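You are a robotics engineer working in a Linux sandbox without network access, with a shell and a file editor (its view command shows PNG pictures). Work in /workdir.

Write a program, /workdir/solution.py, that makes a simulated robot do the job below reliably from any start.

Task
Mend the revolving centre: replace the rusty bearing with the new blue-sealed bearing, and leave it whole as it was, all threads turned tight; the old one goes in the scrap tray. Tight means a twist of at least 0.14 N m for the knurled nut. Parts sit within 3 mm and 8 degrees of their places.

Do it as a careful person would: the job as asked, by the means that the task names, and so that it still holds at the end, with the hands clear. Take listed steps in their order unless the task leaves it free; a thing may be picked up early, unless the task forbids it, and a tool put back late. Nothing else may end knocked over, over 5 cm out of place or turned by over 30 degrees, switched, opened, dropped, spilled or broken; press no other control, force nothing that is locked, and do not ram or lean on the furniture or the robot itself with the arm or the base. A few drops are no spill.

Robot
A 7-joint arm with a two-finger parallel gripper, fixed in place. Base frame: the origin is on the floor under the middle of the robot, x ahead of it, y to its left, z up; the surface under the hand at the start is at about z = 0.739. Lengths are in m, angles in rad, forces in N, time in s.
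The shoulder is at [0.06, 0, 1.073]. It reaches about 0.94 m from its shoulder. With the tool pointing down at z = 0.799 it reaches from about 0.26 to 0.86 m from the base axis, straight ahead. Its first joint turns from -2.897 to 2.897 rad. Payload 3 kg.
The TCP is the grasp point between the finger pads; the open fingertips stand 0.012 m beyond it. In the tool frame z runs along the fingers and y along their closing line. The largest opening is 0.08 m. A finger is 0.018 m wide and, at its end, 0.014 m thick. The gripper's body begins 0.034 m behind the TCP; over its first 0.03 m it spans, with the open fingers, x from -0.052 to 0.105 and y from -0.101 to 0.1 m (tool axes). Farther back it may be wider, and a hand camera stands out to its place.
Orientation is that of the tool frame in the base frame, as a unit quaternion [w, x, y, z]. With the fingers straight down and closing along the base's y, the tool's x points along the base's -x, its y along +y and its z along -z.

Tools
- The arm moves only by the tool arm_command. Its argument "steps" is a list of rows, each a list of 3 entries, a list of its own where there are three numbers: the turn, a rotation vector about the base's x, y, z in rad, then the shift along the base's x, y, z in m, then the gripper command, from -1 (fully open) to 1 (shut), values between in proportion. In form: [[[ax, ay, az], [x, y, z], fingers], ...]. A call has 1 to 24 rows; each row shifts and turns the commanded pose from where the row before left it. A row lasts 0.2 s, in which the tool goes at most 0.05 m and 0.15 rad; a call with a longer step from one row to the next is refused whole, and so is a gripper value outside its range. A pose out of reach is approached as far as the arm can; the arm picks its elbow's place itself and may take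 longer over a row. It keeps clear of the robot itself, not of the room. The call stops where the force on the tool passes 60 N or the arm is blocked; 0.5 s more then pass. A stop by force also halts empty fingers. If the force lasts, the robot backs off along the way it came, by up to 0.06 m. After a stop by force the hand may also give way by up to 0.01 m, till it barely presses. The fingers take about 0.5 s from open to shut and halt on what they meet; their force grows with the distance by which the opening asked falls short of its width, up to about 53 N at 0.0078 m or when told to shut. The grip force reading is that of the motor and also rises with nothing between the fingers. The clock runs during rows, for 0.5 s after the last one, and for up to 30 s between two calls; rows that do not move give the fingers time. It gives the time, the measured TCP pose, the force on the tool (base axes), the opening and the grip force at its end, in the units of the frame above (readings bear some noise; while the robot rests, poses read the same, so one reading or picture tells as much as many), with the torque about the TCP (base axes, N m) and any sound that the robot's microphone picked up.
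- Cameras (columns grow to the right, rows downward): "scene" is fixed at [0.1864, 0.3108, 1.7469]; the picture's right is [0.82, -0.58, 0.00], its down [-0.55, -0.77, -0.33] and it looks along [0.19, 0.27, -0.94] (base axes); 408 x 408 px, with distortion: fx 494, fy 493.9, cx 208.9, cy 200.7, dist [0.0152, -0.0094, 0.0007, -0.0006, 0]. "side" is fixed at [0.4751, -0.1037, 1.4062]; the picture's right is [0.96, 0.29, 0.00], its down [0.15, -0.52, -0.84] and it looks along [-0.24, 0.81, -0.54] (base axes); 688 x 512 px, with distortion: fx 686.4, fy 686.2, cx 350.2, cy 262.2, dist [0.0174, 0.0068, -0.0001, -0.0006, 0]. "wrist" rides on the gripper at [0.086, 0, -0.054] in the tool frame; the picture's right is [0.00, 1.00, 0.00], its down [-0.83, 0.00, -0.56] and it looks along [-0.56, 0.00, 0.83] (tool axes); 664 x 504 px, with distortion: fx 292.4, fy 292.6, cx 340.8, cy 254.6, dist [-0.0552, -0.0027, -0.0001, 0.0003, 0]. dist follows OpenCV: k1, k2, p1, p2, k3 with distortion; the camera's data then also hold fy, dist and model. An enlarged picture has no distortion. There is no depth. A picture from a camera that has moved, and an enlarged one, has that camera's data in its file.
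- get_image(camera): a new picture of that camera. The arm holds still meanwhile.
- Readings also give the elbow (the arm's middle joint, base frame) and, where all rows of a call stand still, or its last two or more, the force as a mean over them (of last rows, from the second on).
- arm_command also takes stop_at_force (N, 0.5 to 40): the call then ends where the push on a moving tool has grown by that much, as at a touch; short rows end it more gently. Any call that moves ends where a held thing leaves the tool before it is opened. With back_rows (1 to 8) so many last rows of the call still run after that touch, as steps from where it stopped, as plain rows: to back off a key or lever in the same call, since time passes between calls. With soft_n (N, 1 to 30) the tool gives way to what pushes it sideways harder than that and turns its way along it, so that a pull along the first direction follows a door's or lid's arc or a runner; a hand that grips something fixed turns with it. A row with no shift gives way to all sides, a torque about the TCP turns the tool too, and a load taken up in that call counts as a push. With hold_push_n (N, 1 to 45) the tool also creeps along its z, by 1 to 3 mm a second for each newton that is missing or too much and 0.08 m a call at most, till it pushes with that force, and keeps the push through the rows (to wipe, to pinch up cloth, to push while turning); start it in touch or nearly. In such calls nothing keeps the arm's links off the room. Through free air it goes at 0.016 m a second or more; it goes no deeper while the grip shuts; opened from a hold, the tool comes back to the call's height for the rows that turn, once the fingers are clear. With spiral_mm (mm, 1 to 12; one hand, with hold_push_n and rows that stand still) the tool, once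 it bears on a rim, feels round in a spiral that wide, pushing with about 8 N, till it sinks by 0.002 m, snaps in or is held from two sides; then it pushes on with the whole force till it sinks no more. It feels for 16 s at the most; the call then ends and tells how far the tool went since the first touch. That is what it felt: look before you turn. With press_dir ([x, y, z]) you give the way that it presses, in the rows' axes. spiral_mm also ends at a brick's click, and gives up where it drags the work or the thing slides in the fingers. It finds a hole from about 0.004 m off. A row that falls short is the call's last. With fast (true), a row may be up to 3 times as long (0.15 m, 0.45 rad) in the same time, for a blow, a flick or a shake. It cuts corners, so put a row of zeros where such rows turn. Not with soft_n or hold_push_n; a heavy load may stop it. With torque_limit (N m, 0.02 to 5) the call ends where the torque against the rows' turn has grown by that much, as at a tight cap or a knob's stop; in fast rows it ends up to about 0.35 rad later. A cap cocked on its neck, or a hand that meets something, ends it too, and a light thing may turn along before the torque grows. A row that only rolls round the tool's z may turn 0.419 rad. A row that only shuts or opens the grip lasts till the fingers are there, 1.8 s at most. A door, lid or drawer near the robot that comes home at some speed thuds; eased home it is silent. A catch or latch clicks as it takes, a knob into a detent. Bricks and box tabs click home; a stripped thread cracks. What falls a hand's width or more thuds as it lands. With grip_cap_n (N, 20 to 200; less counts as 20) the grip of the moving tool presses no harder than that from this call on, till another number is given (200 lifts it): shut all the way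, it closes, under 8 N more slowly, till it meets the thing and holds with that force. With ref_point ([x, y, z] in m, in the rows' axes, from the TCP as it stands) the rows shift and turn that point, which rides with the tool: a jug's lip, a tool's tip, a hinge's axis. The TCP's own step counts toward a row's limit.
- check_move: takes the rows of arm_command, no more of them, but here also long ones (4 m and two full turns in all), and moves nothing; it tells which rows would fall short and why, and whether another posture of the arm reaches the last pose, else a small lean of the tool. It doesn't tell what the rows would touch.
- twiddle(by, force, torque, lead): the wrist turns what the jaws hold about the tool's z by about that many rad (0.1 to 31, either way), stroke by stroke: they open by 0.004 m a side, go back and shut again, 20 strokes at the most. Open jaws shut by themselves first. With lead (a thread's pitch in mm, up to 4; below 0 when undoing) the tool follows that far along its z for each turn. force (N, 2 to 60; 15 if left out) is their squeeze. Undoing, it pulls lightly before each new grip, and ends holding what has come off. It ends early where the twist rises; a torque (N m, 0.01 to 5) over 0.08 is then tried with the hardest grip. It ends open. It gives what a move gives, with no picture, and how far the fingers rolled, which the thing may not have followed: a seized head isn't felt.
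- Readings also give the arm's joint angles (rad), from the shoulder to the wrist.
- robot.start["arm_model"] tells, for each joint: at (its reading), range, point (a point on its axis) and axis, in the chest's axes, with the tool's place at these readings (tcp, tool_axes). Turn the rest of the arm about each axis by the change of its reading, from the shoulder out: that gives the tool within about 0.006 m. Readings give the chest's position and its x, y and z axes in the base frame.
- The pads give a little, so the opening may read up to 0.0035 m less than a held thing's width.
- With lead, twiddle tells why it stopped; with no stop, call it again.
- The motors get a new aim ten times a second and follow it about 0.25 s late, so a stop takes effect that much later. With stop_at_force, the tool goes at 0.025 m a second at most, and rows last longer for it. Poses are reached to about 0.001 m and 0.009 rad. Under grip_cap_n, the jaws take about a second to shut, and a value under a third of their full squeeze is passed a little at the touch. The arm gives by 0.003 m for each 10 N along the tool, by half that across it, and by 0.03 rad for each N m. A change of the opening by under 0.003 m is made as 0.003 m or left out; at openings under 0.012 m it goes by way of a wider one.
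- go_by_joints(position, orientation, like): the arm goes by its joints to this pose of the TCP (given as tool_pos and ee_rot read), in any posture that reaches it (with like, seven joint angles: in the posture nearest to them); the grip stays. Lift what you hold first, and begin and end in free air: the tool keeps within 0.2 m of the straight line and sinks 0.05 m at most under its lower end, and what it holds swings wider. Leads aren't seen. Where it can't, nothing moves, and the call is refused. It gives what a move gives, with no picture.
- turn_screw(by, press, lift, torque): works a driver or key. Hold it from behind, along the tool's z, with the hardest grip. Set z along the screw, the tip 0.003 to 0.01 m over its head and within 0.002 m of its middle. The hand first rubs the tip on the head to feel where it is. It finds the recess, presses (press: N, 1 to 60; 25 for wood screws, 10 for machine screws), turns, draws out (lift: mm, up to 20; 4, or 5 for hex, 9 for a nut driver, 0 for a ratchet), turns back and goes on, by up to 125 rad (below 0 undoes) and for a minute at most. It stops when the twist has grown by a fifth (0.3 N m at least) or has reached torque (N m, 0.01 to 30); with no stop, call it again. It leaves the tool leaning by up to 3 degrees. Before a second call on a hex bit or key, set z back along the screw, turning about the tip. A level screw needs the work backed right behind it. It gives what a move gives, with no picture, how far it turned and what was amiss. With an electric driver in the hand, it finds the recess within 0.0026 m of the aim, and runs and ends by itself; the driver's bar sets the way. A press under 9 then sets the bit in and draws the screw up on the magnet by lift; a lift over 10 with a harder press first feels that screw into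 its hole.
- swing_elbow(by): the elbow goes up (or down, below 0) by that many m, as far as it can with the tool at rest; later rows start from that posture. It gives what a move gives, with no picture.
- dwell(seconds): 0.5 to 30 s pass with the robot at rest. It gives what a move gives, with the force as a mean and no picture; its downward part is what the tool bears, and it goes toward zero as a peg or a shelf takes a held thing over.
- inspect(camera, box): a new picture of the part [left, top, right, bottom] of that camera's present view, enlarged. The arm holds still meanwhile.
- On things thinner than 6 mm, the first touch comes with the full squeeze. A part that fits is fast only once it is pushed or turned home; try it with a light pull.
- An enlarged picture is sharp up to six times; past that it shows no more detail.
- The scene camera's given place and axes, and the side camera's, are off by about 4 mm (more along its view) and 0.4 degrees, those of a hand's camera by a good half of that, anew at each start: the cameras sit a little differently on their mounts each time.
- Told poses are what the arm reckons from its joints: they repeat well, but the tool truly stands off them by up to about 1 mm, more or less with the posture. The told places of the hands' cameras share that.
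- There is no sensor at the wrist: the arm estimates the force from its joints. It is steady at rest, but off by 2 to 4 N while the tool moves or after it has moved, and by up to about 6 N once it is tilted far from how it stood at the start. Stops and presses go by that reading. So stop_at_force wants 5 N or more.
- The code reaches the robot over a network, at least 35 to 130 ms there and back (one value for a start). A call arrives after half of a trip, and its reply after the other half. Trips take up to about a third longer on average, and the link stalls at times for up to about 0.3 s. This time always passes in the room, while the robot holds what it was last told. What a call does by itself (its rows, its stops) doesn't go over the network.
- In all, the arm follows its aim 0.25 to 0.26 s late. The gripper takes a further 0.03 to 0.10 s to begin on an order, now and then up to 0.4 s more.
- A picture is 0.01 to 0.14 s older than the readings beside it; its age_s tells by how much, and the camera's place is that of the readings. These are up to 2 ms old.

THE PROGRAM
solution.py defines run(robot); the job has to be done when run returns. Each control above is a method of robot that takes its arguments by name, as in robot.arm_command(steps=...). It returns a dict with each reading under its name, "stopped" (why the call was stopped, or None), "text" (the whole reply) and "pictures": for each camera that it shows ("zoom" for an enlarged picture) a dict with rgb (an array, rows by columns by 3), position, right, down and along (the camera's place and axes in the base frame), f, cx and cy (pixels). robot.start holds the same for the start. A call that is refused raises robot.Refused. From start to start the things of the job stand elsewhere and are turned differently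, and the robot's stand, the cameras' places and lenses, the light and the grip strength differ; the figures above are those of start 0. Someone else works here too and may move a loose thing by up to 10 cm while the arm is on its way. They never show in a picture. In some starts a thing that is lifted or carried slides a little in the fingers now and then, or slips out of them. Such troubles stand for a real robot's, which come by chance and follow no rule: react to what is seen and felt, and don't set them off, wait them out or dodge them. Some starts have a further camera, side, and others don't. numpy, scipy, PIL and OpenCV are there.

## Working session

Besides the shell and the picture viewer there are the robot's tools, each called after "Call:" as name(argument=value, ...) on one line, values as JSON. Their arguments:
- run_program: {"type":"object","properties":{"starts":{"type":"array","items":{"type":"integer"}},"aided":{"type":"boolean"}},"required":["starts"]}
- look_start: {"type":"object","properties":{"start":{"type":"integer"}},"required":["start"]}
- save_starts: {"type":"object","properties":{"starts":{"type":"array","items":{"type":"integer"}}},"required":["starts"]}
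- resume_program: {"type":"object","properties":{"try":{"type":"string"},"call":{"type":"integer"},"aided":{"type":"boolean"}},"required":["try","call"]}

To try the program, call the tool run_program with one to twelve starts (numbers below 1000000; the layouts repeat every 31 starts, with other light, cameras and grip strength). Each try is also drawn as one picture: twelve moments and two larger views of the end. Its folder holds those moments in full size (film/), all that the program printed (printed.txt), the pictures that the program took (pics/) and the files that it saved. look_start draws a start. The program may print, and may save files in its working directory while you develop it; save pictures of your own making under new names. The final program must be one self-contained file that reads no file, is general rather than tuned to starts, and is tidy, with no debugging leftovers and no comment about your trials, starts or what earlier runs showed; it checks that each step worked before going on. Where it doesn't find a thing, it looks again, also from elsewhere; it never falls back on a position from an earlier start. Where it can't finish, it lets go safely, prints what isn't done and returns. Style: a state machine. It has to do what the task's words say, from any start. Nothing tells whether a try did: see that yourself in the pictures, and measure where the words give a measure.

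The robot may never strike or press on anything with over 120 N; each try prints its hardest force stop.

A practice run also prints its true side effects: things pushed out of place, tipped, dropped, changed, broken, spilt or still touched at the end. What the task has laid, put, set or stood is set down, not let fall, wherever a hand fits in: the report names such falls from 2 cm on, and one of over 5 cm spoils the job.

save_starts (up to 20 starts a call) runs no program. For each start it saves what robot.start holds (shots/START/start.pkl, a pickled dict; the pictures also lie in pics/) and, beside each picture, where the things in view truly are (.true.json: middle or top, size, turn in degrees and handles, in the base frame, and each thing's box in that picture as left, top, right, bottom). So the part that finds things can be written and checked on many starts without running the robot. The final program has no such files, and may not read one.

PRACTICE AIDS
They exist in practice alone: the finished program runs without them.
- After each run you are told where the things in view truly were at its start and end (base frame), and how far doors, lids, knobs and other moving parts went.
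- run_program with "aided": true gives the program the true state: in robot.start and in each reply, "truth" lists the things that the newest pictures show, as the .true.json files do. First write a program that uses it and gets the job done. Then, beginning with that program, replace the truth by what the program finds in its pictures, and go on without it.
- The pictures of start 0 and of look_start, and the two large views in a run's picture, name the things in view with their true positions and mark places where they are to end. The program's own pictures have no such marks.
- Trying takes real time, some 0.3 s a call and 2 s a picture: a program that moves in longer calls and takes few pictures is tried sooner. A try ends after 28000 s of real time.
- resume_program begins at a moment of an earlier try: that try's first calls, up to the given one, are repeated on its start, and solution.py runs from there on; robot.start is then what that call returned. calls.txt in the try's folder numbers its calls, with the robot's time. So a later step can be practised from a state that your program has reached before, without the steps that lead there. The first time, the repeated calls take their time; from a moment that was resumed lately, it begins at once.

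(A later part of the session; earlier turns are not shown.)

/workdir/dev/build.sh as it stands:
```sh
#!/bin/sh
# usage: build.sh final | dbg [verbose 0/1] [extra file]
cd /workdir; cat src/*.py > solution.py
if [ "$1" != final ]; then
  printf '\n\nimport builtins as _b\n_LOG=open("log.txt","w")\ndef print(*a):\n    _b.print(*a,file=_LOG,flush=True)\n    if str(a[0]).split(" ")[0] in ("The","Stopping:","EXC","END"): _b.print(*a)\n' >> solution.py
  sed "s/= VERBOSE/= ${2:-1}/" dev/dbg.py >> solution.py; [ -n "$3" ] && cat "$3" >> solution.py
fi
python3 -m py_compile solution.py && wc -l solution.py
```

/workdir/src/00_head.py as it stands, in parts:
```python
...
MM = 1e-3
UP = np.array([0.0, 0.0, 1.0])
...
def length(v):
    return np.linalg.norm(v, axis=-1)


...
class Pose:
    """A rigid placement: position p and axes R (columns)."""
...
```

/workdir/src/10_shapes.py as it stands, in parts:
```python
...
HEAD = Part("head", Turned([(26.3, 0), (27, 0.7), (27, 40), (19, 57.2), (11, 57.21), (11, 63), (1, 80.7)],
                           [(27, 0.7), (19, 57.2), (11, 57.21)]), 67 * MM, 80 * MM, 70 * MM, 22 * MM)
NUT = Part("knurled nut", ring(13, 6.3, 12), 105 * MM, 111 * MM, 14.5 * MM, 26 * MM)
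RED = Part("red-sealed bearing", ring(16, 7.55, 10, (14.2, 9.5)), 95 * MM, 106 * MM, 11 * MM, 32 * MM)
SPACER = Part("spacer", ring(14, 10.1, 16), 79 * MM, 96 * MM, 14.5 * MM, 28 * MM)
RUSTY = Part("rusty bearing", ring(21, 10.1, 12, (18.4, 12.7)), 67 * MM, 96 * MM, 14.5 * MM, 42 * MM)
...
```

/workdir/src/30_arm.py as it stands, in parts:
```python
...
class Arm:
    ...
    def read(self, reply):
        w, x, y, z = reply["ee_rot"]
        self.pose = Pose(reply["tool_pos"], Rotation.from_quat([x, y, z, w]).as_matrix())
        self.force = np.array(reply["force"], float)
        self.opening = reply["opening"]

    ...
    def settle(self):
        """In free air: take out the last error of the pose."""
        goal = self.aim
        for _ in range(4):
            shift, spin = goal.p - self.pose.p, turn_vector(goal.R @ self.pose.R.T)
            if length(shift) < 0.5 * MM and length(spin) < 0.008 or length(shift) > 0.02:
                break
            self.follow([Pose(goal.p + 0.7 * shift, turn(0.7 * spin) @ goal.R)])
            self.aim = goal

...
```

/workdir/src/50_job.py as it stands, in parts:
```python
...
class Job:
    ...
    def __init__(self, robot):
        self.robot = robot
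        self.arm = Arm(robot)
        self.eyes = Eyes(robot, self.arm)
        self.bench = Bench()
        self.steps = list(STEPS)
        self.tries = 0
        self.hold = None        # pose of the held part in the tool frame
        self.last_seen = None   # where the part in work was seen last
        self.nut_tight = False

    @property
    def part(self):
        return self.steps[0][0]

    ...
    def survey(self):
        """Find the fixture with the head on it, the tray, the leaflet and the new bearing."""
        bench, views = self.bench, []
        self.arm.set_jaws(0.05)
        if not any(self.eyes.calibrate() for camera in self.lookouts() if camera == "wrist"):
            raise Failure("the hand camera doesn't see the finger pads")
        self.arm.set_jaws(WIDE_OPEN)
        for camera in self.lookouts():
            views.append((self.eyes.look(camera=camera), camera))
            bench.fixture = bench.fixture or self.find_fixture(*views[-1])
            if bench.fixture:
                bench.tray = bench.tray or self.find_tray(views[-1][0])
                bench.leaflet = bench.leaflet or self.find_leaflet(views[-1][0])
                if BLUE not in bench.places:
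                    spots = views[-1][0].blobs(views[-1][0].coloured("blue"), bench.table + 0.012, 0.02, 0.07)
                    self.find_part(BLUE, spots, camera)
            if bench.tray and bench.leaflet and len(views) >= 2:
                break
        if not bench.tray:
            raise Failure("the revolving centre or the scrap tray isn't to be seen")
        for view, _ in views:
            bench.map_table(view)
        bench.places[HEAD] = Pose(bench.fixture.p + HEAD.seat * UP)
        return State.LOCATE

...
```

View /workdir/m.png

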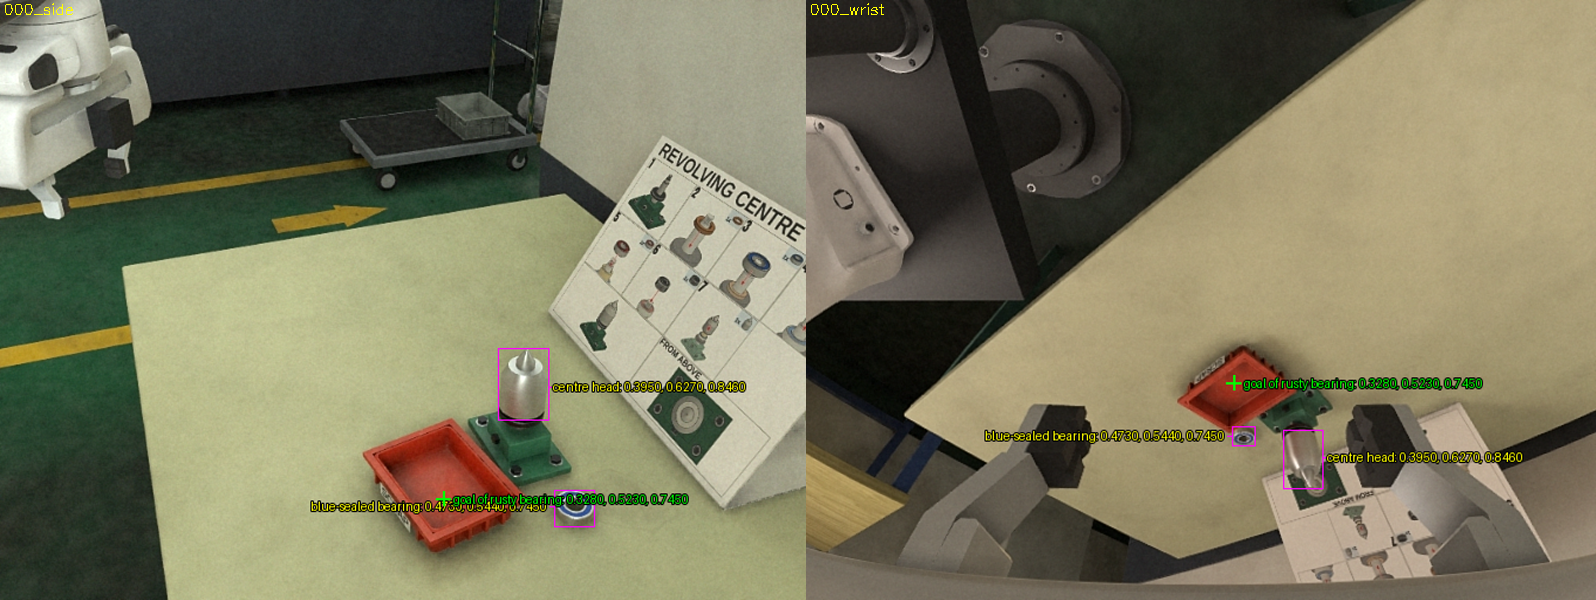

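```bash
cd /workdir && python3 - <<'E'
import re
p='src/50_job.py'; s=open(p).read()
s=s.replace("""        bench.places[HEAD] = Pose(bench.fixture.p + HEAD.seat * UP)
""","""        for part in (HEAD, NUT, RED, SPACER, RUSTY):
            bench.places[part] = Pose(bench.fixture.p + part.seat * UP)
""")
s=s.replace("""        self.nut_tight = False

""","""        self.unloaded = self.arm.force  # the force reading when nothing pushed on the hand
        self.laid_down = False
        self.nut_tight = False

""",1)
open(p,'w').write(s)
p='src/30_arm.py'; s=open(p).read()
s=s.replace("if length(shift) < 0.5 * MM and length(spin)","if length(shift * [1, 1, 0.5]) < 0.5 * MM and length(spin)")
open(p,'w').write(s)
E
dev/build.sh dbg 1
```

```text
1311 solution.py
```

Call:
run_program(starts=[1,12,14,7,10,4], aided=true)

```text
start 1: the program ran to its end; ended at 565 s after 366 calls; force stops 0; side effects: none; picture: runs/021_start1/film.png
truly, at the start (base frame, m): blue-sealed bearing middle [0.606, 0.3, 0.75], turned 157.0 degrees; centre head middle [0.507, 0.579, 0.851], turned -56.0 degrees; scrap top [0.588, 0.463, 0.75], turned 20.0 degrees
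truly, at the end (base frame, m): blue-sealed bearing middle [0.508, 0.579, 0.817], turned -179.0 degrees; centre head middle [0.507, 0.579, 0.851], turned -27.0 degrees; rusty bearing middle [0.591, 0.465, 0.756], turned -39.0 degrees; scrap top [0.588, 0.463, 0.75], turned 20.0 degrees; scrap tray middle [0.588, 0.463, 0.761], turned 20.0 degrees; centre leaflet middle [0.739, 0.627, 0.876], turned -52.0 degrees
The revolving centre is mended.
END t=565 left 0 fixture [506.9 578.5 744. ]

start 12: the program ran to its end; ended at 555 s after 350 calls; force stops 0; side effects: none; picture: runs/021_start12/film.png
truly, at the start (base frame, m): blue-sealed bearing middle [0.255, 0.653, 0.743], turned -156.0 degrees; centre head middle [0.251, 0.762, 0.844], turned -35.0 degrees; scrap top [0.52, 0.622, 0.743], turned -35.0 degrees
truly, at the end (base frame, m): blue-sealed bearing middle [0.251, 0.762, 0.81], turned -154.0 degrees; centre head middle [0.251, 0.762, 0.844], turned -3.0 degrees; rusty bearing middle [0.522, 0.625, 0.749], turned -27.0 degrees; scrap top [0.52, 0.622, 0.743], turned -35.0 degrees; scrap tray middle [0.52, 0.622, 0.754], turned -35.0 degrees
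The revolving centre is mended.
END t=555 left 0 fixture [251.1 762.2 737.9]

start 14: the program ran to its end; ended at 515 s after 340 calls; force stops 0; side effects: none; picture: runs/021_start14/film.png
truly, at the start (base frame, m): blue-sealed bearing middle [0.42, 0.348, 0.755], turned 2.0 degrees; centre head middle [0.463, 0.552, 0.857], turned -59.0 degrees; scrap top [0.651, 0.315, 0.755], turned -59.0 degrees
truly, at the end (base frame, m): blue-sealed bearing middle [0.463, 0.552, 0.822], turned 43.0 degrees; centre head middle [0.463, 0.553, 0.857], turned -30.0 degrees; rusty bearing middle [0.656, 0.316, 0.761], turned -53.0 degrees; scrap top [0.651, 0.315, 0.755], turned -59.0 degrees; scrap tray middle [0.651, 0.315, 0.767], turned -59.0 degrees
The revolving centre is mended.
END t=515 left 0 fixture [462.5 553.1 750.8]

start 7: the program ran to its end; ended at 633 s after 443 calls; force stops 0; side effects: none; picture: runs/021_start7/film.png
truly, at the start (base frame, m): blue-sealed bearing middle [0.647, 0.337, 0.752], turned 20.0 degrees; centre head middle [0.598, 0.447, 0.853], turned -76.0 degrees; scrap top [0.482, 0.325, 0.752], turned -16.0 degrees; scrap tray middle [0.482, 0.325, 0.763], turned -16.0 degrees
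truly, at the end (base frame, m): blue-sealed bearing middle [0.598, 0.447, 0.819], turned 28.0 degrees; centre head middle [0.598, 0.447, 0.853], turned -16.0 degrees; rusty bearing middle [0.477, 0.325, 0.758], turned -79.0 degrees; scrap top [0.482, 0.325, 0.752], turned -16.0 degrees; scrap tray middle [0.482, 0.325, 0.763], turned -16.0 degrees
The revolving centre is mended.
END t=632 left 0 fixture [597.9 446.6 746.2]

start 10: the program ran to its end; ended at 600 s after 414 calls; force stops 0; side effects: none; picture: runs/021_start10/film.png
truly, at the start (base frame, m): blue-sealed bearing middle [0.418, 0.422, 0.737], turned -34.0 degrees; centre head middle [0.454, 0.663, 0.839], turned -60.0 degrees; scrap top [0.562, 0.508, 0.737], turned 102.0 degrees
truly, at the end (base frame, m): blue-sealed bearing middle [0.454, 0.663, 0.804], turned 7.0 degrees; centre head middle [0.454, 0.663, 0.839], turned 2.0 degrees; rusty bearing middle [0.566, 0.509, 0.743], turned -74.0 degrees; scrap top [0.562, 0.508, 0.737], turned 102.0 degrees; scrap tray middle [0.562, 0.508, 0.749], turned 102.0 degrees
The revolving centre is mended.
END t=600 left 0 fixture [453.7 662.4 732.1]

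start 4: the program ran to its end; ended at 715 s after 470 calls; force stops 0; side effects: none; picture: runs/021_start4/film.png
truly, at the start (base frame, m): blue-sealed bearing middle [0.475, 0.527, 0.756], turned -157.0 degrees; centre head middle [0.422, 0.692, 0.857], turned -54.0 degrees; scrap top [0.631, 0.474, 0.756], turned -54.0 degrees
truly, at the end (base frame, m): blue-sealed bearing middle [0.422, 0.692, 0.823], turned -119.0 degrees; centre head middle [0.421, 0.692, 0.857], turned 7.0 degrees; rusty bearing middle [0.638, 0.475, 0.762], turned -77.0 degrees; scrap top [0.631, 0.474, 0.756], turned -54.0 degrees; scrap tray middle [0.631, 0.474, 0.767], turned -54.0 degrees
The revolving centre is mended.
END t=715 left 0 fixture [422.7 692.3 751.6]
```

```bash
cd /workdir && sed -n '40,215p' runs/021_start1/log.txt | sed 's/ j \[[^]]*\]//; s/arm_com/ac/; s/  */ /g' | cut -c1-170
```

```text
LOCATE t=37 c=31 cpu=4 head PARKED true [-138.9 61.5 40.5] tilt 0 @37
 . 32 ac 3 t38.5 [-139.5 61.9 115.6] lag [ 0.1 -0.6 -0. ] F [ 0.1 -0.2 -0.9] Tz 0.17 o80.1 g0 
 fit v9 measure 0.91 mid [-139.8 61.5 40.3] tilt 0.0 tool [ 0.4 -0.4 115.5] true [-138.9 61.5 40.5] tilt 0 @38 cpu 0.4
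LOCATE t=38 c=33 cpu=5 knurled nut PARKED 
 . 34 ac 7 t41.1 [ 0.4 0.3 141.7] lag [-0.4 -0.3 0.2] F [ 2.5 -2.2 0.4] Tz 0.14 o80.1 g0 
 fit v10 measure 0.80 mid [ 1.5 2.4 110.4] tilt 0.0 tool [-2.4 -0.2 37.5] true [ 0.1 0.5 112.5] tilt 0 @41 cpu 0.2
GRIP t=41 c=35 cpu=5 knurled nut PARKED true [ -0.8 -0.9 112.5] tilt 0 @41
 . 36 ac 3 t42.6 [ 0.6 1.7 140.7] lag [ 0. -0.7 0.2] F [ 1.6 -1.7 0.9] Tz 0.33 o80.1 g0 
 . 37 ac 1 t43.7 [ 0.6 1.7 140.7] lag [ 0. -0.7 0.2] F [ 1.6 -1.7 0.9] Tz 0.32 o39.9 g0 
 . 38 ac 1 t44.4 [ 0.6 1.7 140.7] lag [ 0.1 -1.3 0.4] F [ 1.6 -1.7 0.9] Tz 0.32 o39.9 g0 
 . 39 ac 1 t45.2 [ 1.1 0.3 142.1] lag [-0.4 0.1 -1. ] F [ 1.8 -0.7 1.1] Tz 0.15 o39.9 g0 
 . 40 ac 1 t46.0 [ 0.3 0.8 140.9] lag [ 0. 0.6 -0.8] F [ 0.9 -1.8 0.8] Tz 0.20 o39.9 g0 
 . 41 ac 5 t47.6 [ 1. 1. 118.9] lag [-0.4 -0. 0. ] F [ 1.7 -2.8 0.7] Tz 0.37 o39.9 g0 
 . 42 ac 1 t48.5 [ 1.3 0.8 118.9] lag [-0.7 0.2 0. ] F [ 2.3 -3.6 0.4] Tz 0.41 o24.9 g39 
 fit v11 measure_hold 0.94 mid [ 0.1 -0.2 111.9] tilt 1.3 tool [ 1.5 0.1 13.1] true [ -0.8 -0.9 112.5] tilt 0 @48 cpu 0.3
UNSCREW t=48 c=43 cpu=6 knurled nut PARKED true [ -0.8 -0.9 112.5] tilt 0 @48
 . 44 ac 8 t51.1 [ -2.4 -3. 119.5] lag [ 3. 4. -0.6] F [-11.5 -16.2 6.1] Tz 0.17 o24.9 g39 
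 . 45 ac 2 t53.1 [ 0.3 1.1 119.4] lag [ 0.3 -0.1 0. ] F [0.7 0.1 0.7] Tz 0.06 o38.1 g0 
 . 46 ac 12 t56.1 [ 0.5 1.3 119.3] lag [ 0.1 -0.3 0.1] F [ 0.5 -2.3 1.3] Tz 0.21 o38.1 g0 
 . 47 ac 1 t57.1 [ -1.1 -0.5 119. ] lag [1.7 1.5 0.4] F [-4.1 -8.3 2.9] Tz 0.11 o24.9 g39 
 . 48 ac 12 t60.1 [ 0.5 -0.5 120. ] lag [ 0.1 1.5 -0.6] F [ -4.2 -10.2 4.9] Tz 0.20 o24.9 g39 
 . 49 ac 2 t61.7 [ 0.8 0.3 120. ] lag [-0.2 0.7 0.2] F [-0.3 -1.1 0.2] Tz 0.30 o37.8 g0 
 . 50 ac 12 t65.0 [ 0.9 1.3 119.6] lag [-0.3 -0.3 0.6] F [ 0.6 -2.7 0.5] Tz 0.16 o37.8 g0 
 . 51 ac 1 t65.9 [ -1.1 -0.6 119.6] lag [1.7 1.6 0.6] F [-5.5 -7.3 2.2] Tz 0.27 o24.6 g38 
 . 52 ac 12 t68.9 [ 0.2 -0.4 120.2] lag [ 0.4 1.4 -0. ] F [-3. -5.8 1.6] Tz 0.30 o24.6 g39 
 . 53 ac 2 t70.5 [ 0.8 0.7 120.5] lag [-0.2 0.3 0.4] F [ 0.5 -1.8 0.4] Tz 0.25 o37.8 g0 
 . 54 ac 12 t73.5 [ 0.2 1.9 120.5] lag [ 0.4 -0.9 0.4] F [ 0.1 -1.7 -0.3] Tz 0.24 o37.8 g0 
 . 55 ac 1 t74.5 [ -0.7 -0.9 120.4] lag [1.3 1.9 0.5] F [-4.1 -7.7 1.3] Tz 0.22 o24.6 g39 
 . 56 ac 12 t77.5 [ -0.1 -1. 121.3] lag [ 0.7 2. -0.4] F [-3.8 -7. 3.6] Tz 0.15 o24.6 g39 
 . 57 ac 2 t79.1 [ 1.1 0.7 121.4] lag [-0.5 0.3 0.2] F [ 2.1 -1.5 -0.7] Tz 0.26 o37.8 g0 
 . 58 ac 12 t82.2 [ 0.1 1.6 121.3] lag [ 0.5 -0.6 0.3] F [-0.4 -0.6 0.7] Tz 0.19 o37.8 g0 
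 . 59 ac 1 t83.2 [ -1.3 -0.6 120.8] lag [1.9 1.6 0.8] F [-5.2 -8.3 2. ] Tz 0.18 o24.6 g39 
 . 60 ac 12 t86.2 [ 0.1 -0.5 121.5] lag [0.5 1.5 0.1] F [-2.6 -8.6 1.3] Tz 0.34 o24.6 g39 
 . 61 ac 2 t87.8 [ 0.7 1. 121.7] lag [-0.1 -0. 0.6] F [ 1.5 -2.5 -0.7] Tz 0.34 o37.8 g0 
 . 62 ac 12 t90.9 [ 0.7 1.2 122.1] lag [-0.1 -0.2 0.2] F [ 2.3 -1.6 2.4] Tz 0.22 o37.8 g0 
 . 63 ac 1 t91.9 [ -1.4 -0.5 121.7] lag [2. 1.5 0.6] F [-4.9 -7.8 2.2] Tz 0.26 o24.9 g39 
 . 64 ac 12 t94.9 [ 0.3 -0.5 122.5] lag [ 0.3 1.5 -0.2] F [-2.4 -9.8 1.8] Tz 0.27 o24.9 g39 
 . 65 ac 2 t95.8 [ 0.3 -0.5 122.5] lag [0.3 1.5 3.3] F [-0.1 -7.3 -3.3] Tz 0.27 o24.9 g39 
 . 66 ac 2 t97.3 [ 1.1 1.2 122.6] lag [-0.5 -0.2 0.5] F [ 1.3 -3.3 1.3] Tz 0.36 o37.8 g0 
 . 67 ac 12 t100.3 [ 0.7 0.8 123. ] lag [-0.1 0.2 0.1] F [ 0.3 -2.4 -0.1] Tz 0.19 o37.8 g0 
 . 68 ac 1 t101.3 [ -0.6 -1.2 123. ] lag [1.2 2.2 0.1] F [ -3.3 -10. 1.4] Tz 0.27 o24.9 g39 
 . 69 ac 12 t104.3 [ -0.4 -1. 123.6] lag [ 1. 2. -0.5] F [-4.7 -6.3 3. ] Tz 0.15 o24.9 g39 
 . 70 ac 2 t105.3 [ -0.4 -1. 123.6] lag [1. 2. 3.] F [-4. -6.3 -1. ] Tz 0.16 o24.9 g39 
 . 71 ac 2 t106.3 [ 0.9 1.1 123.6] lag [-0.3 -0.1 0.2] F [ 0.4 -2. -1.2] Tz 0.34 o37.8 g0 
 . 72 ac 12 t109.2 [ 0.9 1.1 123.7] lag [-0.3 -0.1 0.1] F [ 1.2 -2. 1.7] Tz 0.28 o37.8 g0 
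 . 73 ac 1 t110.2 [ -0.9 -0.8 123.5] lag [1.5 1.8 0.3] F [-4.3 -9.5 3.3] Tz 0.27 o25.2 g39 
 . 74 ac 12 t113.4 [ 0.1 -0.5 123.7] lag [0.5 1.5 0.1] F [-3.1 -8.9 2.2] Tz 0.17 o25.2 g39 
 . 75 ac 2 t114.4 [ 0.2 -0.3 125.2] lag [0.4 1.3 2.1] F [-2.3 -8.4 -1.4] Tz 0.22 o25.2 g39 
 . 76 ac 2 t115.4 [ 0.7 0.9 123.3] lag [-0.1 0.1 0.5] F [ 0.6 -1. 0.7] Tz 0.38 o38.1 g0 
 . 77 ac 12 t118.4 [ 0.6 1.3 123.4] lag [ 0. -0.3 0.4] F [ 2.3 -0.7 -0.3] Tz 0.20 o38.1 g0 
 . 78 ac 1 t119.4 [ -0.9 -0.1 123.2] lag [1.5 1.1 0.6] F [-3.7 -6.9 2.2] Tz 0.19 o24.9 g38 
 . 79 ac 12 t122.4 [ 0.4 -0.2 123.5] lag [0.2 1.2 0.3] F [-1.2 -4.7 0.2] Tz 0.21 o24.9 g39 
 . 80 ac 2 t123.5 [ 0.5 1.1 126.4] lag [ 0.1 -0.1 0.9] F [ 0.2 -1.9 0.2] Tz 0.02 o24.9 g39 
PULL_OFF t=124 c=80 cpu=6 knurled nut PARKED true [ 0.2 0.1 120.5] tilt 1 @124
 . 81 ac 2 t124.5 [ 1.1 1.2 134. ] lag [-0.5 -0.2 0.2] F [ 1.4 0.2 -1.1] Tz -0.14 o24.9 g39 
SET_DOWN t=124 c=81 cpu=6 knurled nut PARKED true [ 0.2 0.1 128.5] tilt 1 @124
 . 82 ac 7 t126.7 [-121.5 -100.6 24.8] lag [ 0.7 -0.2 0.3] F [ 1.4 -0.9 0.3] Tz 0.24 o24.9 g40 
 fit v12 measure_hold 0.96 mid [-123.1 -102.9 18.1] tilt 0.0 tool [-2.4 0. 12.6] true [-121.8 -101.9 19.5] tilt 2 @127 cpu 0.3
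 . 84 ac 5 t129.0 [-120.3 -100.8 12.8] lag [-0.5 0. -1.7] F [ 1.3 -2.5 1.7] Tz 0.45 o24.9 g39 stopped in row 5: TOUCH
LET_GO t=129 c=84 cpu=6 knurled nut PARKED true [-120.8 -101.9 7.5] tilt 2 @129
 . 85 ac 2 t130.0 [-120.3 -100.7 12.8] lag [ 0. -0.1 0. ] F [ 1.2 -2.2 1.2] Tz 0.44 o24.9 g39 
 . 86 ac 1 t131.0 [-121.3 -100. 12.8] lag [ 1. -0.8 0. ] F [ 1.7 -1.8 1.4] Tz 0.43 o36.0 g0 
 . 87 ac 2 t131.9 [-120.7 -101.3 37.7] lag [0.4 0.5 0.1] F [ 0.8 -0.8 0.1] Tz 0.06 o36.0 g0 
LOCATE t=132 c=87 cpu=6 knurled nut PARKED true [-120.8 -100.9 6.5] tilt 0 @132
 . 88 ac 24 t137.6 [-122.6 -103.1 46.6] lag [0.5 0.3 0.8] F [ 0.8 -0.7 1. ] Tz 0.28 o79.8 g0 
 fit v13 measure 0.84 mid [-120.4 -99.6 3.7] tilt 1.0 tool [-4.1 -0.2 48.6] true [-120.8 -100.9 6.5] tilt 0 @138 cpu 0.3
LOCATE t=138 c=89 cpu=7 red-sealed bearing PARKED true [ -0.8 -0.9 100.5] tilt 0 @127
 . 90 ac 7 t140.1 [ -1. -0.2 132.3] lag [1. 0.2 0.9] F [ 1.2 -0.8 -0.7] Tz 0.23 o79.8 g0 
 fit v14 measure 0.91 mid [ -0.9 -1.3 100.1] tilt 0.0 tool [ 0.7 -1.1 36.9] true [ -0.8 -0.9 100.5] tilt 0 @140 cpu 0.3
GRIP t=140 c=91 cpu=7 red-sealed bearing PARKED true [ -0.3 -0.1 100.4] tilt 0 @140
 . 92 ac 3 t141.6 [ -1.3 -0.7 127.2] lag [1. 0.2 0.8] F [ 2.1 -1.3 0.9] Tz 0.41 o79.8 g0 
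 . 93 ac 1 t142.6 [ -1.3 -0.7 127.3] lag [1. 0.2 0.7] F [ 2. -1.3 0.9] Tz 0.41 o45.9 g0 
 . 94 ac 1 t143.6 [ -1.1 0.5 128.2] lag [ 1.5 -0.9 0.3] F [ 0.5 -2.6 0.3] Tz 0.29 o45.9 g0 
 . 95 ac 1 t144.5 [ -0.3 -1.1 127.2] lag [ 0.5 -0.1 0.7] F [ 0.4 -1.8 1.3] Tz 0.38 o45.9 g0 
 . 96 ac 1 t145.3 [ -0.3 -0.8 128.4] lag [-0. 0.7 0.2] F [ 1.1 -0.9 -0.8] Tz 0.34 o45.9 g0 
 . 97 ac 5 t146.9 [ -0.6 -0.6 106.6] lag [ 0.3 0.1 -0.6] F [ 0.1 -0.1 0.2] Tz 0.43 o45.9 g0 
 . 98 ac 1 t147.9 [ -0.3 -0.8 106.5] lag [-0. 0.3 -0.5] F [ 0.7 -1.6 -0.2] Tz 0.45 o30.9 g39 
 fit v15 measure_hold 0.77 mid [ -0.5 -0.7 100.7] tilt 0.0 tool [ 0.2 0.1 10.9] true [ -0.3 -0.1 100.4] tilt 0 @148 cpu 0.4
PULL_OFF t=148 c=99 cpu=8 red-sealed bearing PARKED true [ -0.3 -0.1 100.4] tilt 0 @148
 . 100 ac 4 t149.7 [ -0.2 -1. 106.7] lag [-0.2 0.5 3.3] F [ 2.1 -0.9 -6.7] Tz 0.12 o30.9 g39 
 . 101 ac 4 t151.1 [ -0.5 -0.6 108. ] lag [0.2 0.1 4.8] F [ 2. -0.5 -14.8] Tz 0.49 o30.9 g39 
 . 102 ac 4 t152.5 [ -0.3 -0.8 109.6] lag [-0.1 0.3 3.5] F [ -0.1 -1.4 -13.9] Tz -0.08 o30.9 g40 
 . 103 ac 4 t153.9 [ -0.1 -0.5 110.6] lag [-0.2 -0.1 3. ] F [ -0.5 -1.8 -10.4] Tz 0.18 o30.9 g39 
 . 104 ac 4 t155.2 [ 0.1 -0.7 112.4] lag [-0.5 0.2 2.8] F [ 1.5 -2.7 -10.3] Tz -0.01 o30.9 g39 
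 . 105 ac 4 t157.4 [ -0.4 -1. 115.5] lag [0.1 0.4 1.4] F [ 1.4 -1.2 -1. ] Tz 0.22 o30.9 g39 
 . 106 ac 4 t159.5 [ 0.1 -0.2 121. ] lag [-0.5 -0.3 -0.1] F [ 0.2 -0.8 -1.1] Tz 0.14 o30.9 g39 
 . 107 ac 3 t160.7 [ -0.2 -0.5 130.6] lag [-0.2 -0. 0.4] F [ 1.5 -1.3 0.1] Tz -0.07 o30.9 g39 
SET_DOWN t=161 c=107 cpu=8 red-sealed bearing PARKED true [ -0.3 -0.1 124.4] tilt 0 @161
 . 108 ac 8 t163.1 [ -79.8 -180.3 24.7] lag [-0.1 0.4 -0.4] F [ 1.1 -1.7 0.1] Tz 0.23 o30.9 g39 
 fit v16 measure_hold 0.87 mid [ -80.5 -179.9 18.5] tilt 0.0 tool [ 0.1 0. 11. ] true [ -80.3 -179.1 18.4] tilt 1 @163 cpu 0.5
 . 110 ac 5 t165.3 [ -80. -180. 12.4] lag [ 0.1 0.1 -1.5] F [ 0.5 -2.5 2.9] Tz 0.51 o30.9 g38 
LET_GO t=165 c=110 cpu=9 red-sealed bearing PARKED true [ -79.3 -179.1 6.4] tilt 1 @165
 . 111 ac 2 t166.3 [ -80. -180.1 12.4] lag [0. 0.1 0. ] F [ 1.3 -1.9 0.7] Tz 0.49 o30.9 g39 
 . 112 ac 1 t167.2 [ -80. -180.1 12.4] lag [0. 0.1 0. ] F [ 1.3 -1.8 0.5] Tz 0.49 o42.0 g0 
 . 113 ac 2 t168.2 [ -80.2 -180.2 37.7] lag [ 0.2 0.2 -0.3] F [ 1.1 -2.7 0.6] Tz 0.16 o42.0 g0 
LOCATE t=168 c=113 cpu=9 red-sealed bearing PARKED true [ -80.3 -179.1 5.4] tilt 0 @168
 . 114 ac 7 t170.3 [ -80.1 -180.1 46.6] lag [ 0.1 0. -0.1] F [ 1.2 -1.3 -0.8] Tz 0.11 o79.8 g0 
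 fit v17 measure 0.87 mid [ -80.5 -179.7 5.3] tilt 0.0 tool [-0.2 0.2 45.9] true [ -80.3 -179.1 5.4] tilt 0 @170 cpu 0.3
LOCATE t=170 c=115 cpu=9 spacer PARKED true [-0.3 -0.1 87.4] tilt 0 @163
 . 116 ac 7 t172.9 [ -0.3 -0.1 132.8] lag [0.3 0.1 0.4] F [ 0.6 -1.1 0.4] Tz 0.24 o79.8 g0 
 fit v18 measure 0.95 mid [-0.6 -0.6 87.5] tilt 0.0 tool [ 0.9 -0.4 53.2] true [-0.3 -0.1 87.4] tilt 0 @173 cpu 0.2
GRIP t=173 c=117 cpu=9 spacer PARKED true [ 0. 0.3 87.1] tilt 0 @173
 . 118 ac 3 t174.4 [ -0.1 -0.4 115.8] lag [-0.2 0.2 -0.1] F [ 1. -1.7 -0.4] Tz 0.24 o79.8 g0 
 . 119 ac 1 t175.3 [ -0.1 -0.4 115.7] lag [-0.2 0.2 -0. ] F [ 1. -1.7 -0.5] Tz 0.25 o42.0 g0 
 . 120 ac 5 t176.9 [-0.2 -0.1 93.4] lag [-0.1 -0.1 0.3] F [ 1.4 -1. 0.2] Tz 0.45 o42.0 g0 
 . 121 ac 1 t177.9 [-0.1 -0.4 93.3] lag [-0.2 0.2 0.4] F [ 1.5 -0.2 0. ] Tz 0.38 o27.0 g39 
 fit v19 measure_hold 0.80 mid [-0.5 -0.2 87. ] tilt 0.0 tool [-0.2 0. 14. ] true [ 0. 0.3 87.1] tilt 0 @178 cpu 0.3
PULL_OFF t=178 c=122 cpu=10 spacer PARKED true [ 0. 0.3 87.1] tilt 0 @178
 . 123 ac 4 t179.7 [ 0.2 -0.6 97.5] lag [-0.4 0.4 0.2] F [ 5. -1.6 -1.1] Tz -0.01 o27.0 g39 
 . 124 ac 4 t181.1 [ -0.1 -0.3 101.3] lag [-0. 0.1 0.4] F [ 0.9 -3.1 1. ] Tz 0.13 o27.0 g39 
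 . 125 ac 4 t182.4 [ -0.1 -0.5 105.5] lag [0.1 0.3 0.2] F [ 1. -1.6 0.2] Tz 0.02 o27.0 g39 
 . 126 ac 4 t183.8 [ -0.8 -0.2 109.1] lag [0.7 0. 0.6] F [ 2.5 -1.2 -2.8] Tz 0.17 o27.0 g39 
 . 127 ac 4 t185.2 [ 0. -0.9 113.6] lag [-0. 0.7 -0. ] F [ 1.4 -1.7 -0.8] Tz 0.18 o27.0 g39 
 . 128 ac 5 t186.8 [ -0.3 -0.3 133.8] lag [0.3 0.1 0.4] F [ 0.3 -1.5 -1.1] Tz 0.28 o27.0 g39 
SET_DOWN t=187 c=128 cpu=10 spacer PARKED true [ 0. 0.3 127.1] tilt 0 @187
 . 129 ac 8 t189.2 [-200.9 -79.9 26.1] lag [ 0.9 -0.3 -0.1] F [ 1.5 -2.6 0.5] Tz 0.22 o27.0 g39 
 fit v20 measure_hold 0.93 mid [-201.3 -79.8 20.1] tilt 0.2 tool [-0.2 0. 14. ] true [-201. -78.7 20.1] tilt 0 @189 cpu 0.3
 . 131 ac 5 t191.2 [-200.7 -80. 14.3] lag [ 0.7 -0.2 -1.8] F [ 1.6 -1.6 4.3] Tz 0.50 o27.0 g39 
LET_GO t=191 c=131 cpu=10 spacer PARKED true [-201. -78.7 8.1] tilt 0 @191
 . 132 ac 2 t192.2 [-200.7 -80. 14.3] lag [0. 0. 0.] F [ 2.1 -1. 1. ] Tz 0.50 o27.0 g39 
 . 133 ac 1 t193.2 [-200.7 -80. 14.2] lag [0. 0. 0.1] F [ 1.9 -1.1 0.7] Tz 0.50 o38.1 g0 
 . 134 ac 2 t194.2 [-200.7 -80.1 39.2] lag [0. 0.1 0.1] F [ 1.2 -1.7 -1.2] Tz 0.20 o38.1 g0 
LOCATE t=194 c=134 cpu=10 spacer PARKED true [-201. -78.7 8.1] tilt 0 @194
 . 135 ac 6 t196.0 [-201.2 -78.9 51.9] lag [ 0.4 -0.8 -0.6] F [ 1.4 -2.1 0.2] Tz 0.15 o80.1 g0 
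 fit v21 measure 0.95 mid [-201.1 -79.7 7.9] tilt 0.1 tool [ 0.5 -0.3 51.7] true [-201. -78.7 8.1] tilt 0 @196 cpu 0.3
LOCATE t=196 c=136 cpu=11 rusty bearing SCRAPPED true [ 0. 0.3 73.1] tilt 0 @189
 . 137 ac 8 t198.8 [ -0.1 -0. 133.1] lag [0.1 0. 0.1] F [ 0.2 -1.3 -1.2] Tz 0.22 o80.1 g0 
 fit v22 measure 0.89 mid [-0.2 -0.4 73.1] tilt 0.0 tool [ 0.3 -0.3 65.8] true [ 0. 0.3 73.1] tilt 0 @199 cpu 0.2
GRIP t=199 c=138 cpu=11 rusty bearing SCRAPPED true [ 0.1 0.5 73. ] tilt 0 @199
 . 139 ac 3 t200.3 [ -0.5 -0. 103.6] lag [ 0.4 -0.1 -0.1] F [ 1.7 -1. -0.9] Tz 0.10 o80.1 g0 
 . 140 ac 1 t201.3 [ -0.6 -0.1 103.6] lag [ 0.5 -0. -0.1] F [ 1.8 -1.1 -1. ] Tz 0.12 o56.1 g0 
 . 141 ac 1 t202.1 [ -0.6 -0.1 103.6] lag [ 0.9 -0.1 -0.1] F [ 1.6 -1.1 -1.1] Tz 0.11 o56.1 g0 
 . 142 ac 1 t202.9 [ 1. -0. 103.4] lag [-0.7 -0.2 0.1] F [ 1. -1. -1.6] Tz 0.14 o56.1 g0 
 . 143 ac 1 t203.7 [ -0.5 -0.1 103.6] lag [-0.4 -0.1 -0. ] F [ 1.7 -0.7 -0.1] Tz 0.14 o56.1 g0 
 . 144 ac 5 t205.3 [-0.1 -0.5 81.3] lag [0. 0.4 0.2] F [-1. -1.9 -0.1] Tz 0.27 o56.1 g0 
 . 145 ac 1 t206.8 [ 0. -0.2 81. ] lag [-0.1 0.1 0.5] F [ 0. -1.8 0.1] Tz 0.21 o40.8 g39 
 fit v23 measure_hold 0.66 mid [ 0.1 -0.2 73. ] tilt 0.0 tool [ 0.2 0. 13.8] true [ 0.1 0.5 73. ] tilt 0 @207 cpu 0.4
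PULL_OFF t=207 c=146 cpu=12 rusty bearing SCRAPPED true [ 0.1 0.5 73. ] tilt 0 @207
 . 147 ac 4 t208.6 [ 0.1 -0.4 81.6] lag [-0.3 0.3 3.9] F [ 3. 1.6 -6.8] Tz -0.17 o41.1 g40 
 . 148 ac 4 t210.1 [ 0. -0.4 83.1] lag [0.1 0.4 5.2] F [ 3.8 -0.7 -13.3] Tz 0.47 o40.8 g39 
 . 149 ac 4 t211.5 [ 0.5 -0.4 85.2] lag [-0.3 0.4 3.9] F [ 0.7 -0.6 -10.8] Tz -0.19 o41.1 g39 
 . 150 ac 4 t212.8 [ 0.4 -0.2 86.8] lag [-0.1 0.2 3.9] F [ 2.2 -0.9 -10.2] Tz 0.59 o40.8 g40 
 . 151 ac 4 t214.2 [ 0.5 -0. 88.3] lag [-0.2 0.1 4.2] F [ 0.2 -1.3 -12.5] Tz -0.11 o41.1 g40 
 . 152 ac 4 t215.6 [ 0.3 -0.4 90.4] lag [0.1 0.4 3.2] F [ 0.3 -4.2 -10.7] Tz 0.53 o40.8 g39 
 . 153 ac 4 t217.0 [ 0.7 -0.6 91.4] lag [-0.4 0.6 3.8] F [ 2.3 -1.3 -10.1] Tz -0.21 o41.1 g39 
 . 154 ac 4 t218.5 [ 0. -0. 92.9] lag [ 0.5 -0.1 4.1] F [ -0.3 -1. -11.4] Tz 0.43 o40.8 g39 
 . 155 ac 4 t219.9 [ 0.6 -0.5 94.7] lag [-0.2 0.5 3.7] F [ 0.3 -2.4 -9.9] Tz 0.04 o41.1 g39 
 . 156 ac 4 t221.3 [ 0.2 -0.1 96.5] lag [0.3 0.1 3.8] F [ -0.2 -1.5 -13.1] Tz 0.25 o40.8 g38 
 . 157 ac 4 t222.7 [ 0.6 -0.3 98. ] lag [-0.2 0.4 3.2] F [ 1.5 -0.1 -10.7] Tz -0.04 o41.1 g39 
 . 158 ac 4 t224.1 [ 0.6 -0.2 99.5] lag [-0.1 0.2 3.3] F [ 2. -2. -10.8] Tz 0.44 o40.8 g39 
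 . 159 ac 4 t225.4 [ 0.6 -0.2 101. ] lag [-0.1 0.2 3.4] F [ 2.1 -0.6 -13.2] Tz -0.07 o41.1 g39 
 . 160 ac 4 t226.8 [ 0.4 -0. 102.8] lag [ 0.3 -0. 2.5] F [ 1.9 -2.5 -9.3] Tz 0.21 o40.8 g39 
 . 161 ac 4 t228.2 [ 0.7 -0.2 104.5] lag [-0. 0.2 2.8] F [ 1.8 -1. -7.7] Tz 0.02 o41.1 g39 
 . 162 ac 4 t229.6 [ 0.1 0.4 110.2] lag [ 0.7 -0.4 -0.4] F [ 3.3 -2.1 0.4] Tz 0.33 o40.8 g39 
 . 163 ac 5 t231.2 [ 0.5 -0.3 133.1] lag [0.3 0.3 0.5] F [ 1.1 -0.3 -1.6] Tz 0.18 o40.8 g39 
SET_DOWN t=231 c=163 cpu=12 rusty bearing SCRAPPED true [ 1.1 0.5 125. ] tilt 0 @231
 . 164 ac 7 t233.3 [ 83.7 -115.1 59.1] lag [0.4 0.3 0.1] F [ 1. -0.5 0.2] Tz 0.28 o40.8 g39 
 col v24 find_tray 0.87 (array([584. , 459.2, 744. ]), -160) ([0.588, 0.463, 0.761], 20.0)
 fit v25 measure_hold 0.90 mid [ 83.7 -114.5 50.9] tilt 0.0 tool [-0.2 -0. 14. ] true [ 84.1 -114.5 51. ] tilt 1 @233 cpu 0.4
 . 167 ac 14 t237.5 [ 84. -114.6 20.3] lag [ 0.1 -0.2 -2.2] F [ 0.6 -1.3 3. ] Tz 0.25 o41.1 g39 
LET_GO t=238 c=167 cpu=12 rusty bearing SCRAPPED true [ 84.1 -113.5 12. ] tilt 1 @238
 . 168 ac 2 t238.5 [ 83.9 -114.7 20.3] lag [0.1 0.1 0. ] F [ 1. -1.2 0.2] Tz 0.26 o40.8 g39 
 . 169 ac 1 t239.3 [ 83.9 -114.8 20.4] lag [ 0.1 0.2 -0.1] F [ 1.1 -0.6 1.1] Tz 0.30 o51.9 g0 
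 . 170 ac 2 t240.3 [ 83.6 -115.1 45. ] lag [0.4 0.5 0.3] F [ 1.9 -0.9 -0.1] Tz 0.22 o51.9 g0 
LOCATE t=240 c=170 cpu=12 rusty bearing SCRAPPED true [ 84.1 -113.5 12. ] tilt 0 @240
 . 171 ac 6 t242.2 [ 83.9 -113.9 88.8] lag [ 0.1 -0.4 -0.3] F [ 1.8 -1.3 1.2] Tz -0.04 o79.8 g0 
 fit v26 measure 0.89 mid [ 83.6 -114.2 11.6] tilt 0.3 tool [ 0.8 -0.4 83. ] true [ 84.1 -113.5 12. ] tilt 0 @242 cpu 0.4
 col v27 find_tray 0.84 (array([566.9, 466.4, 744. ]), 110) ([0.588, 0.463, 0.761], 20.0)
LOCATE t=242 c=173 cpu=13 blue-sealed bearing FITTED true [ 99.1 -278.5 6. ] tilt 0 @242
 . 174 ac 6 t244.8 [ 98.2 -279.8 47.2] lag [ 0.5 0.2 -0.4] F [ 1.5 -1.3 0.2] Tz 0.24 o79.8 g0 
 fit v28 measure 0.92 mid [ 98.8 -279.1 5.9] tilt 0.1 tool [-0.2 0.1 47.3] true [ 99.1 -278.5 6. ] tilt 0 @245 cpu 0.4
GRIP t=245 c=175 cpu=14 blue-sealed bearing FITTED true [ 99.1 -278.5 6. ] tilt 0 @245
 . 176 ac 3 t246.5 [ 98.3 -279.3 36.3] lag [0.4 0.2 0.1] F [ 2.2 -1.2 0.5] Tz 0.33 o79.8 g0 
 . 177 ac 1 t247.5 [ 98.3 -279.3 36.3] lag [0.4 0.2 0.1] F [ 2. -1.9 0.9] Tz 0.33 o57.9 g0 
 . 178 ac 5 t249.1 [ 98.6 -279. 14.9] lag [ 0.1 -0.1 -0.5] F [ 1.1 -2.3 1.1] Tz 0.41 o57.9 g0 
 . 179 ac 1 t250.0 [ 98.6 -279.1 15. ] lag [ 0.1 0. -0.6] F [ 1.1 -2.3 1.1] Tz 0.41 o41.1 g39 
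```

View /workdir/runs/021_start1/film.png

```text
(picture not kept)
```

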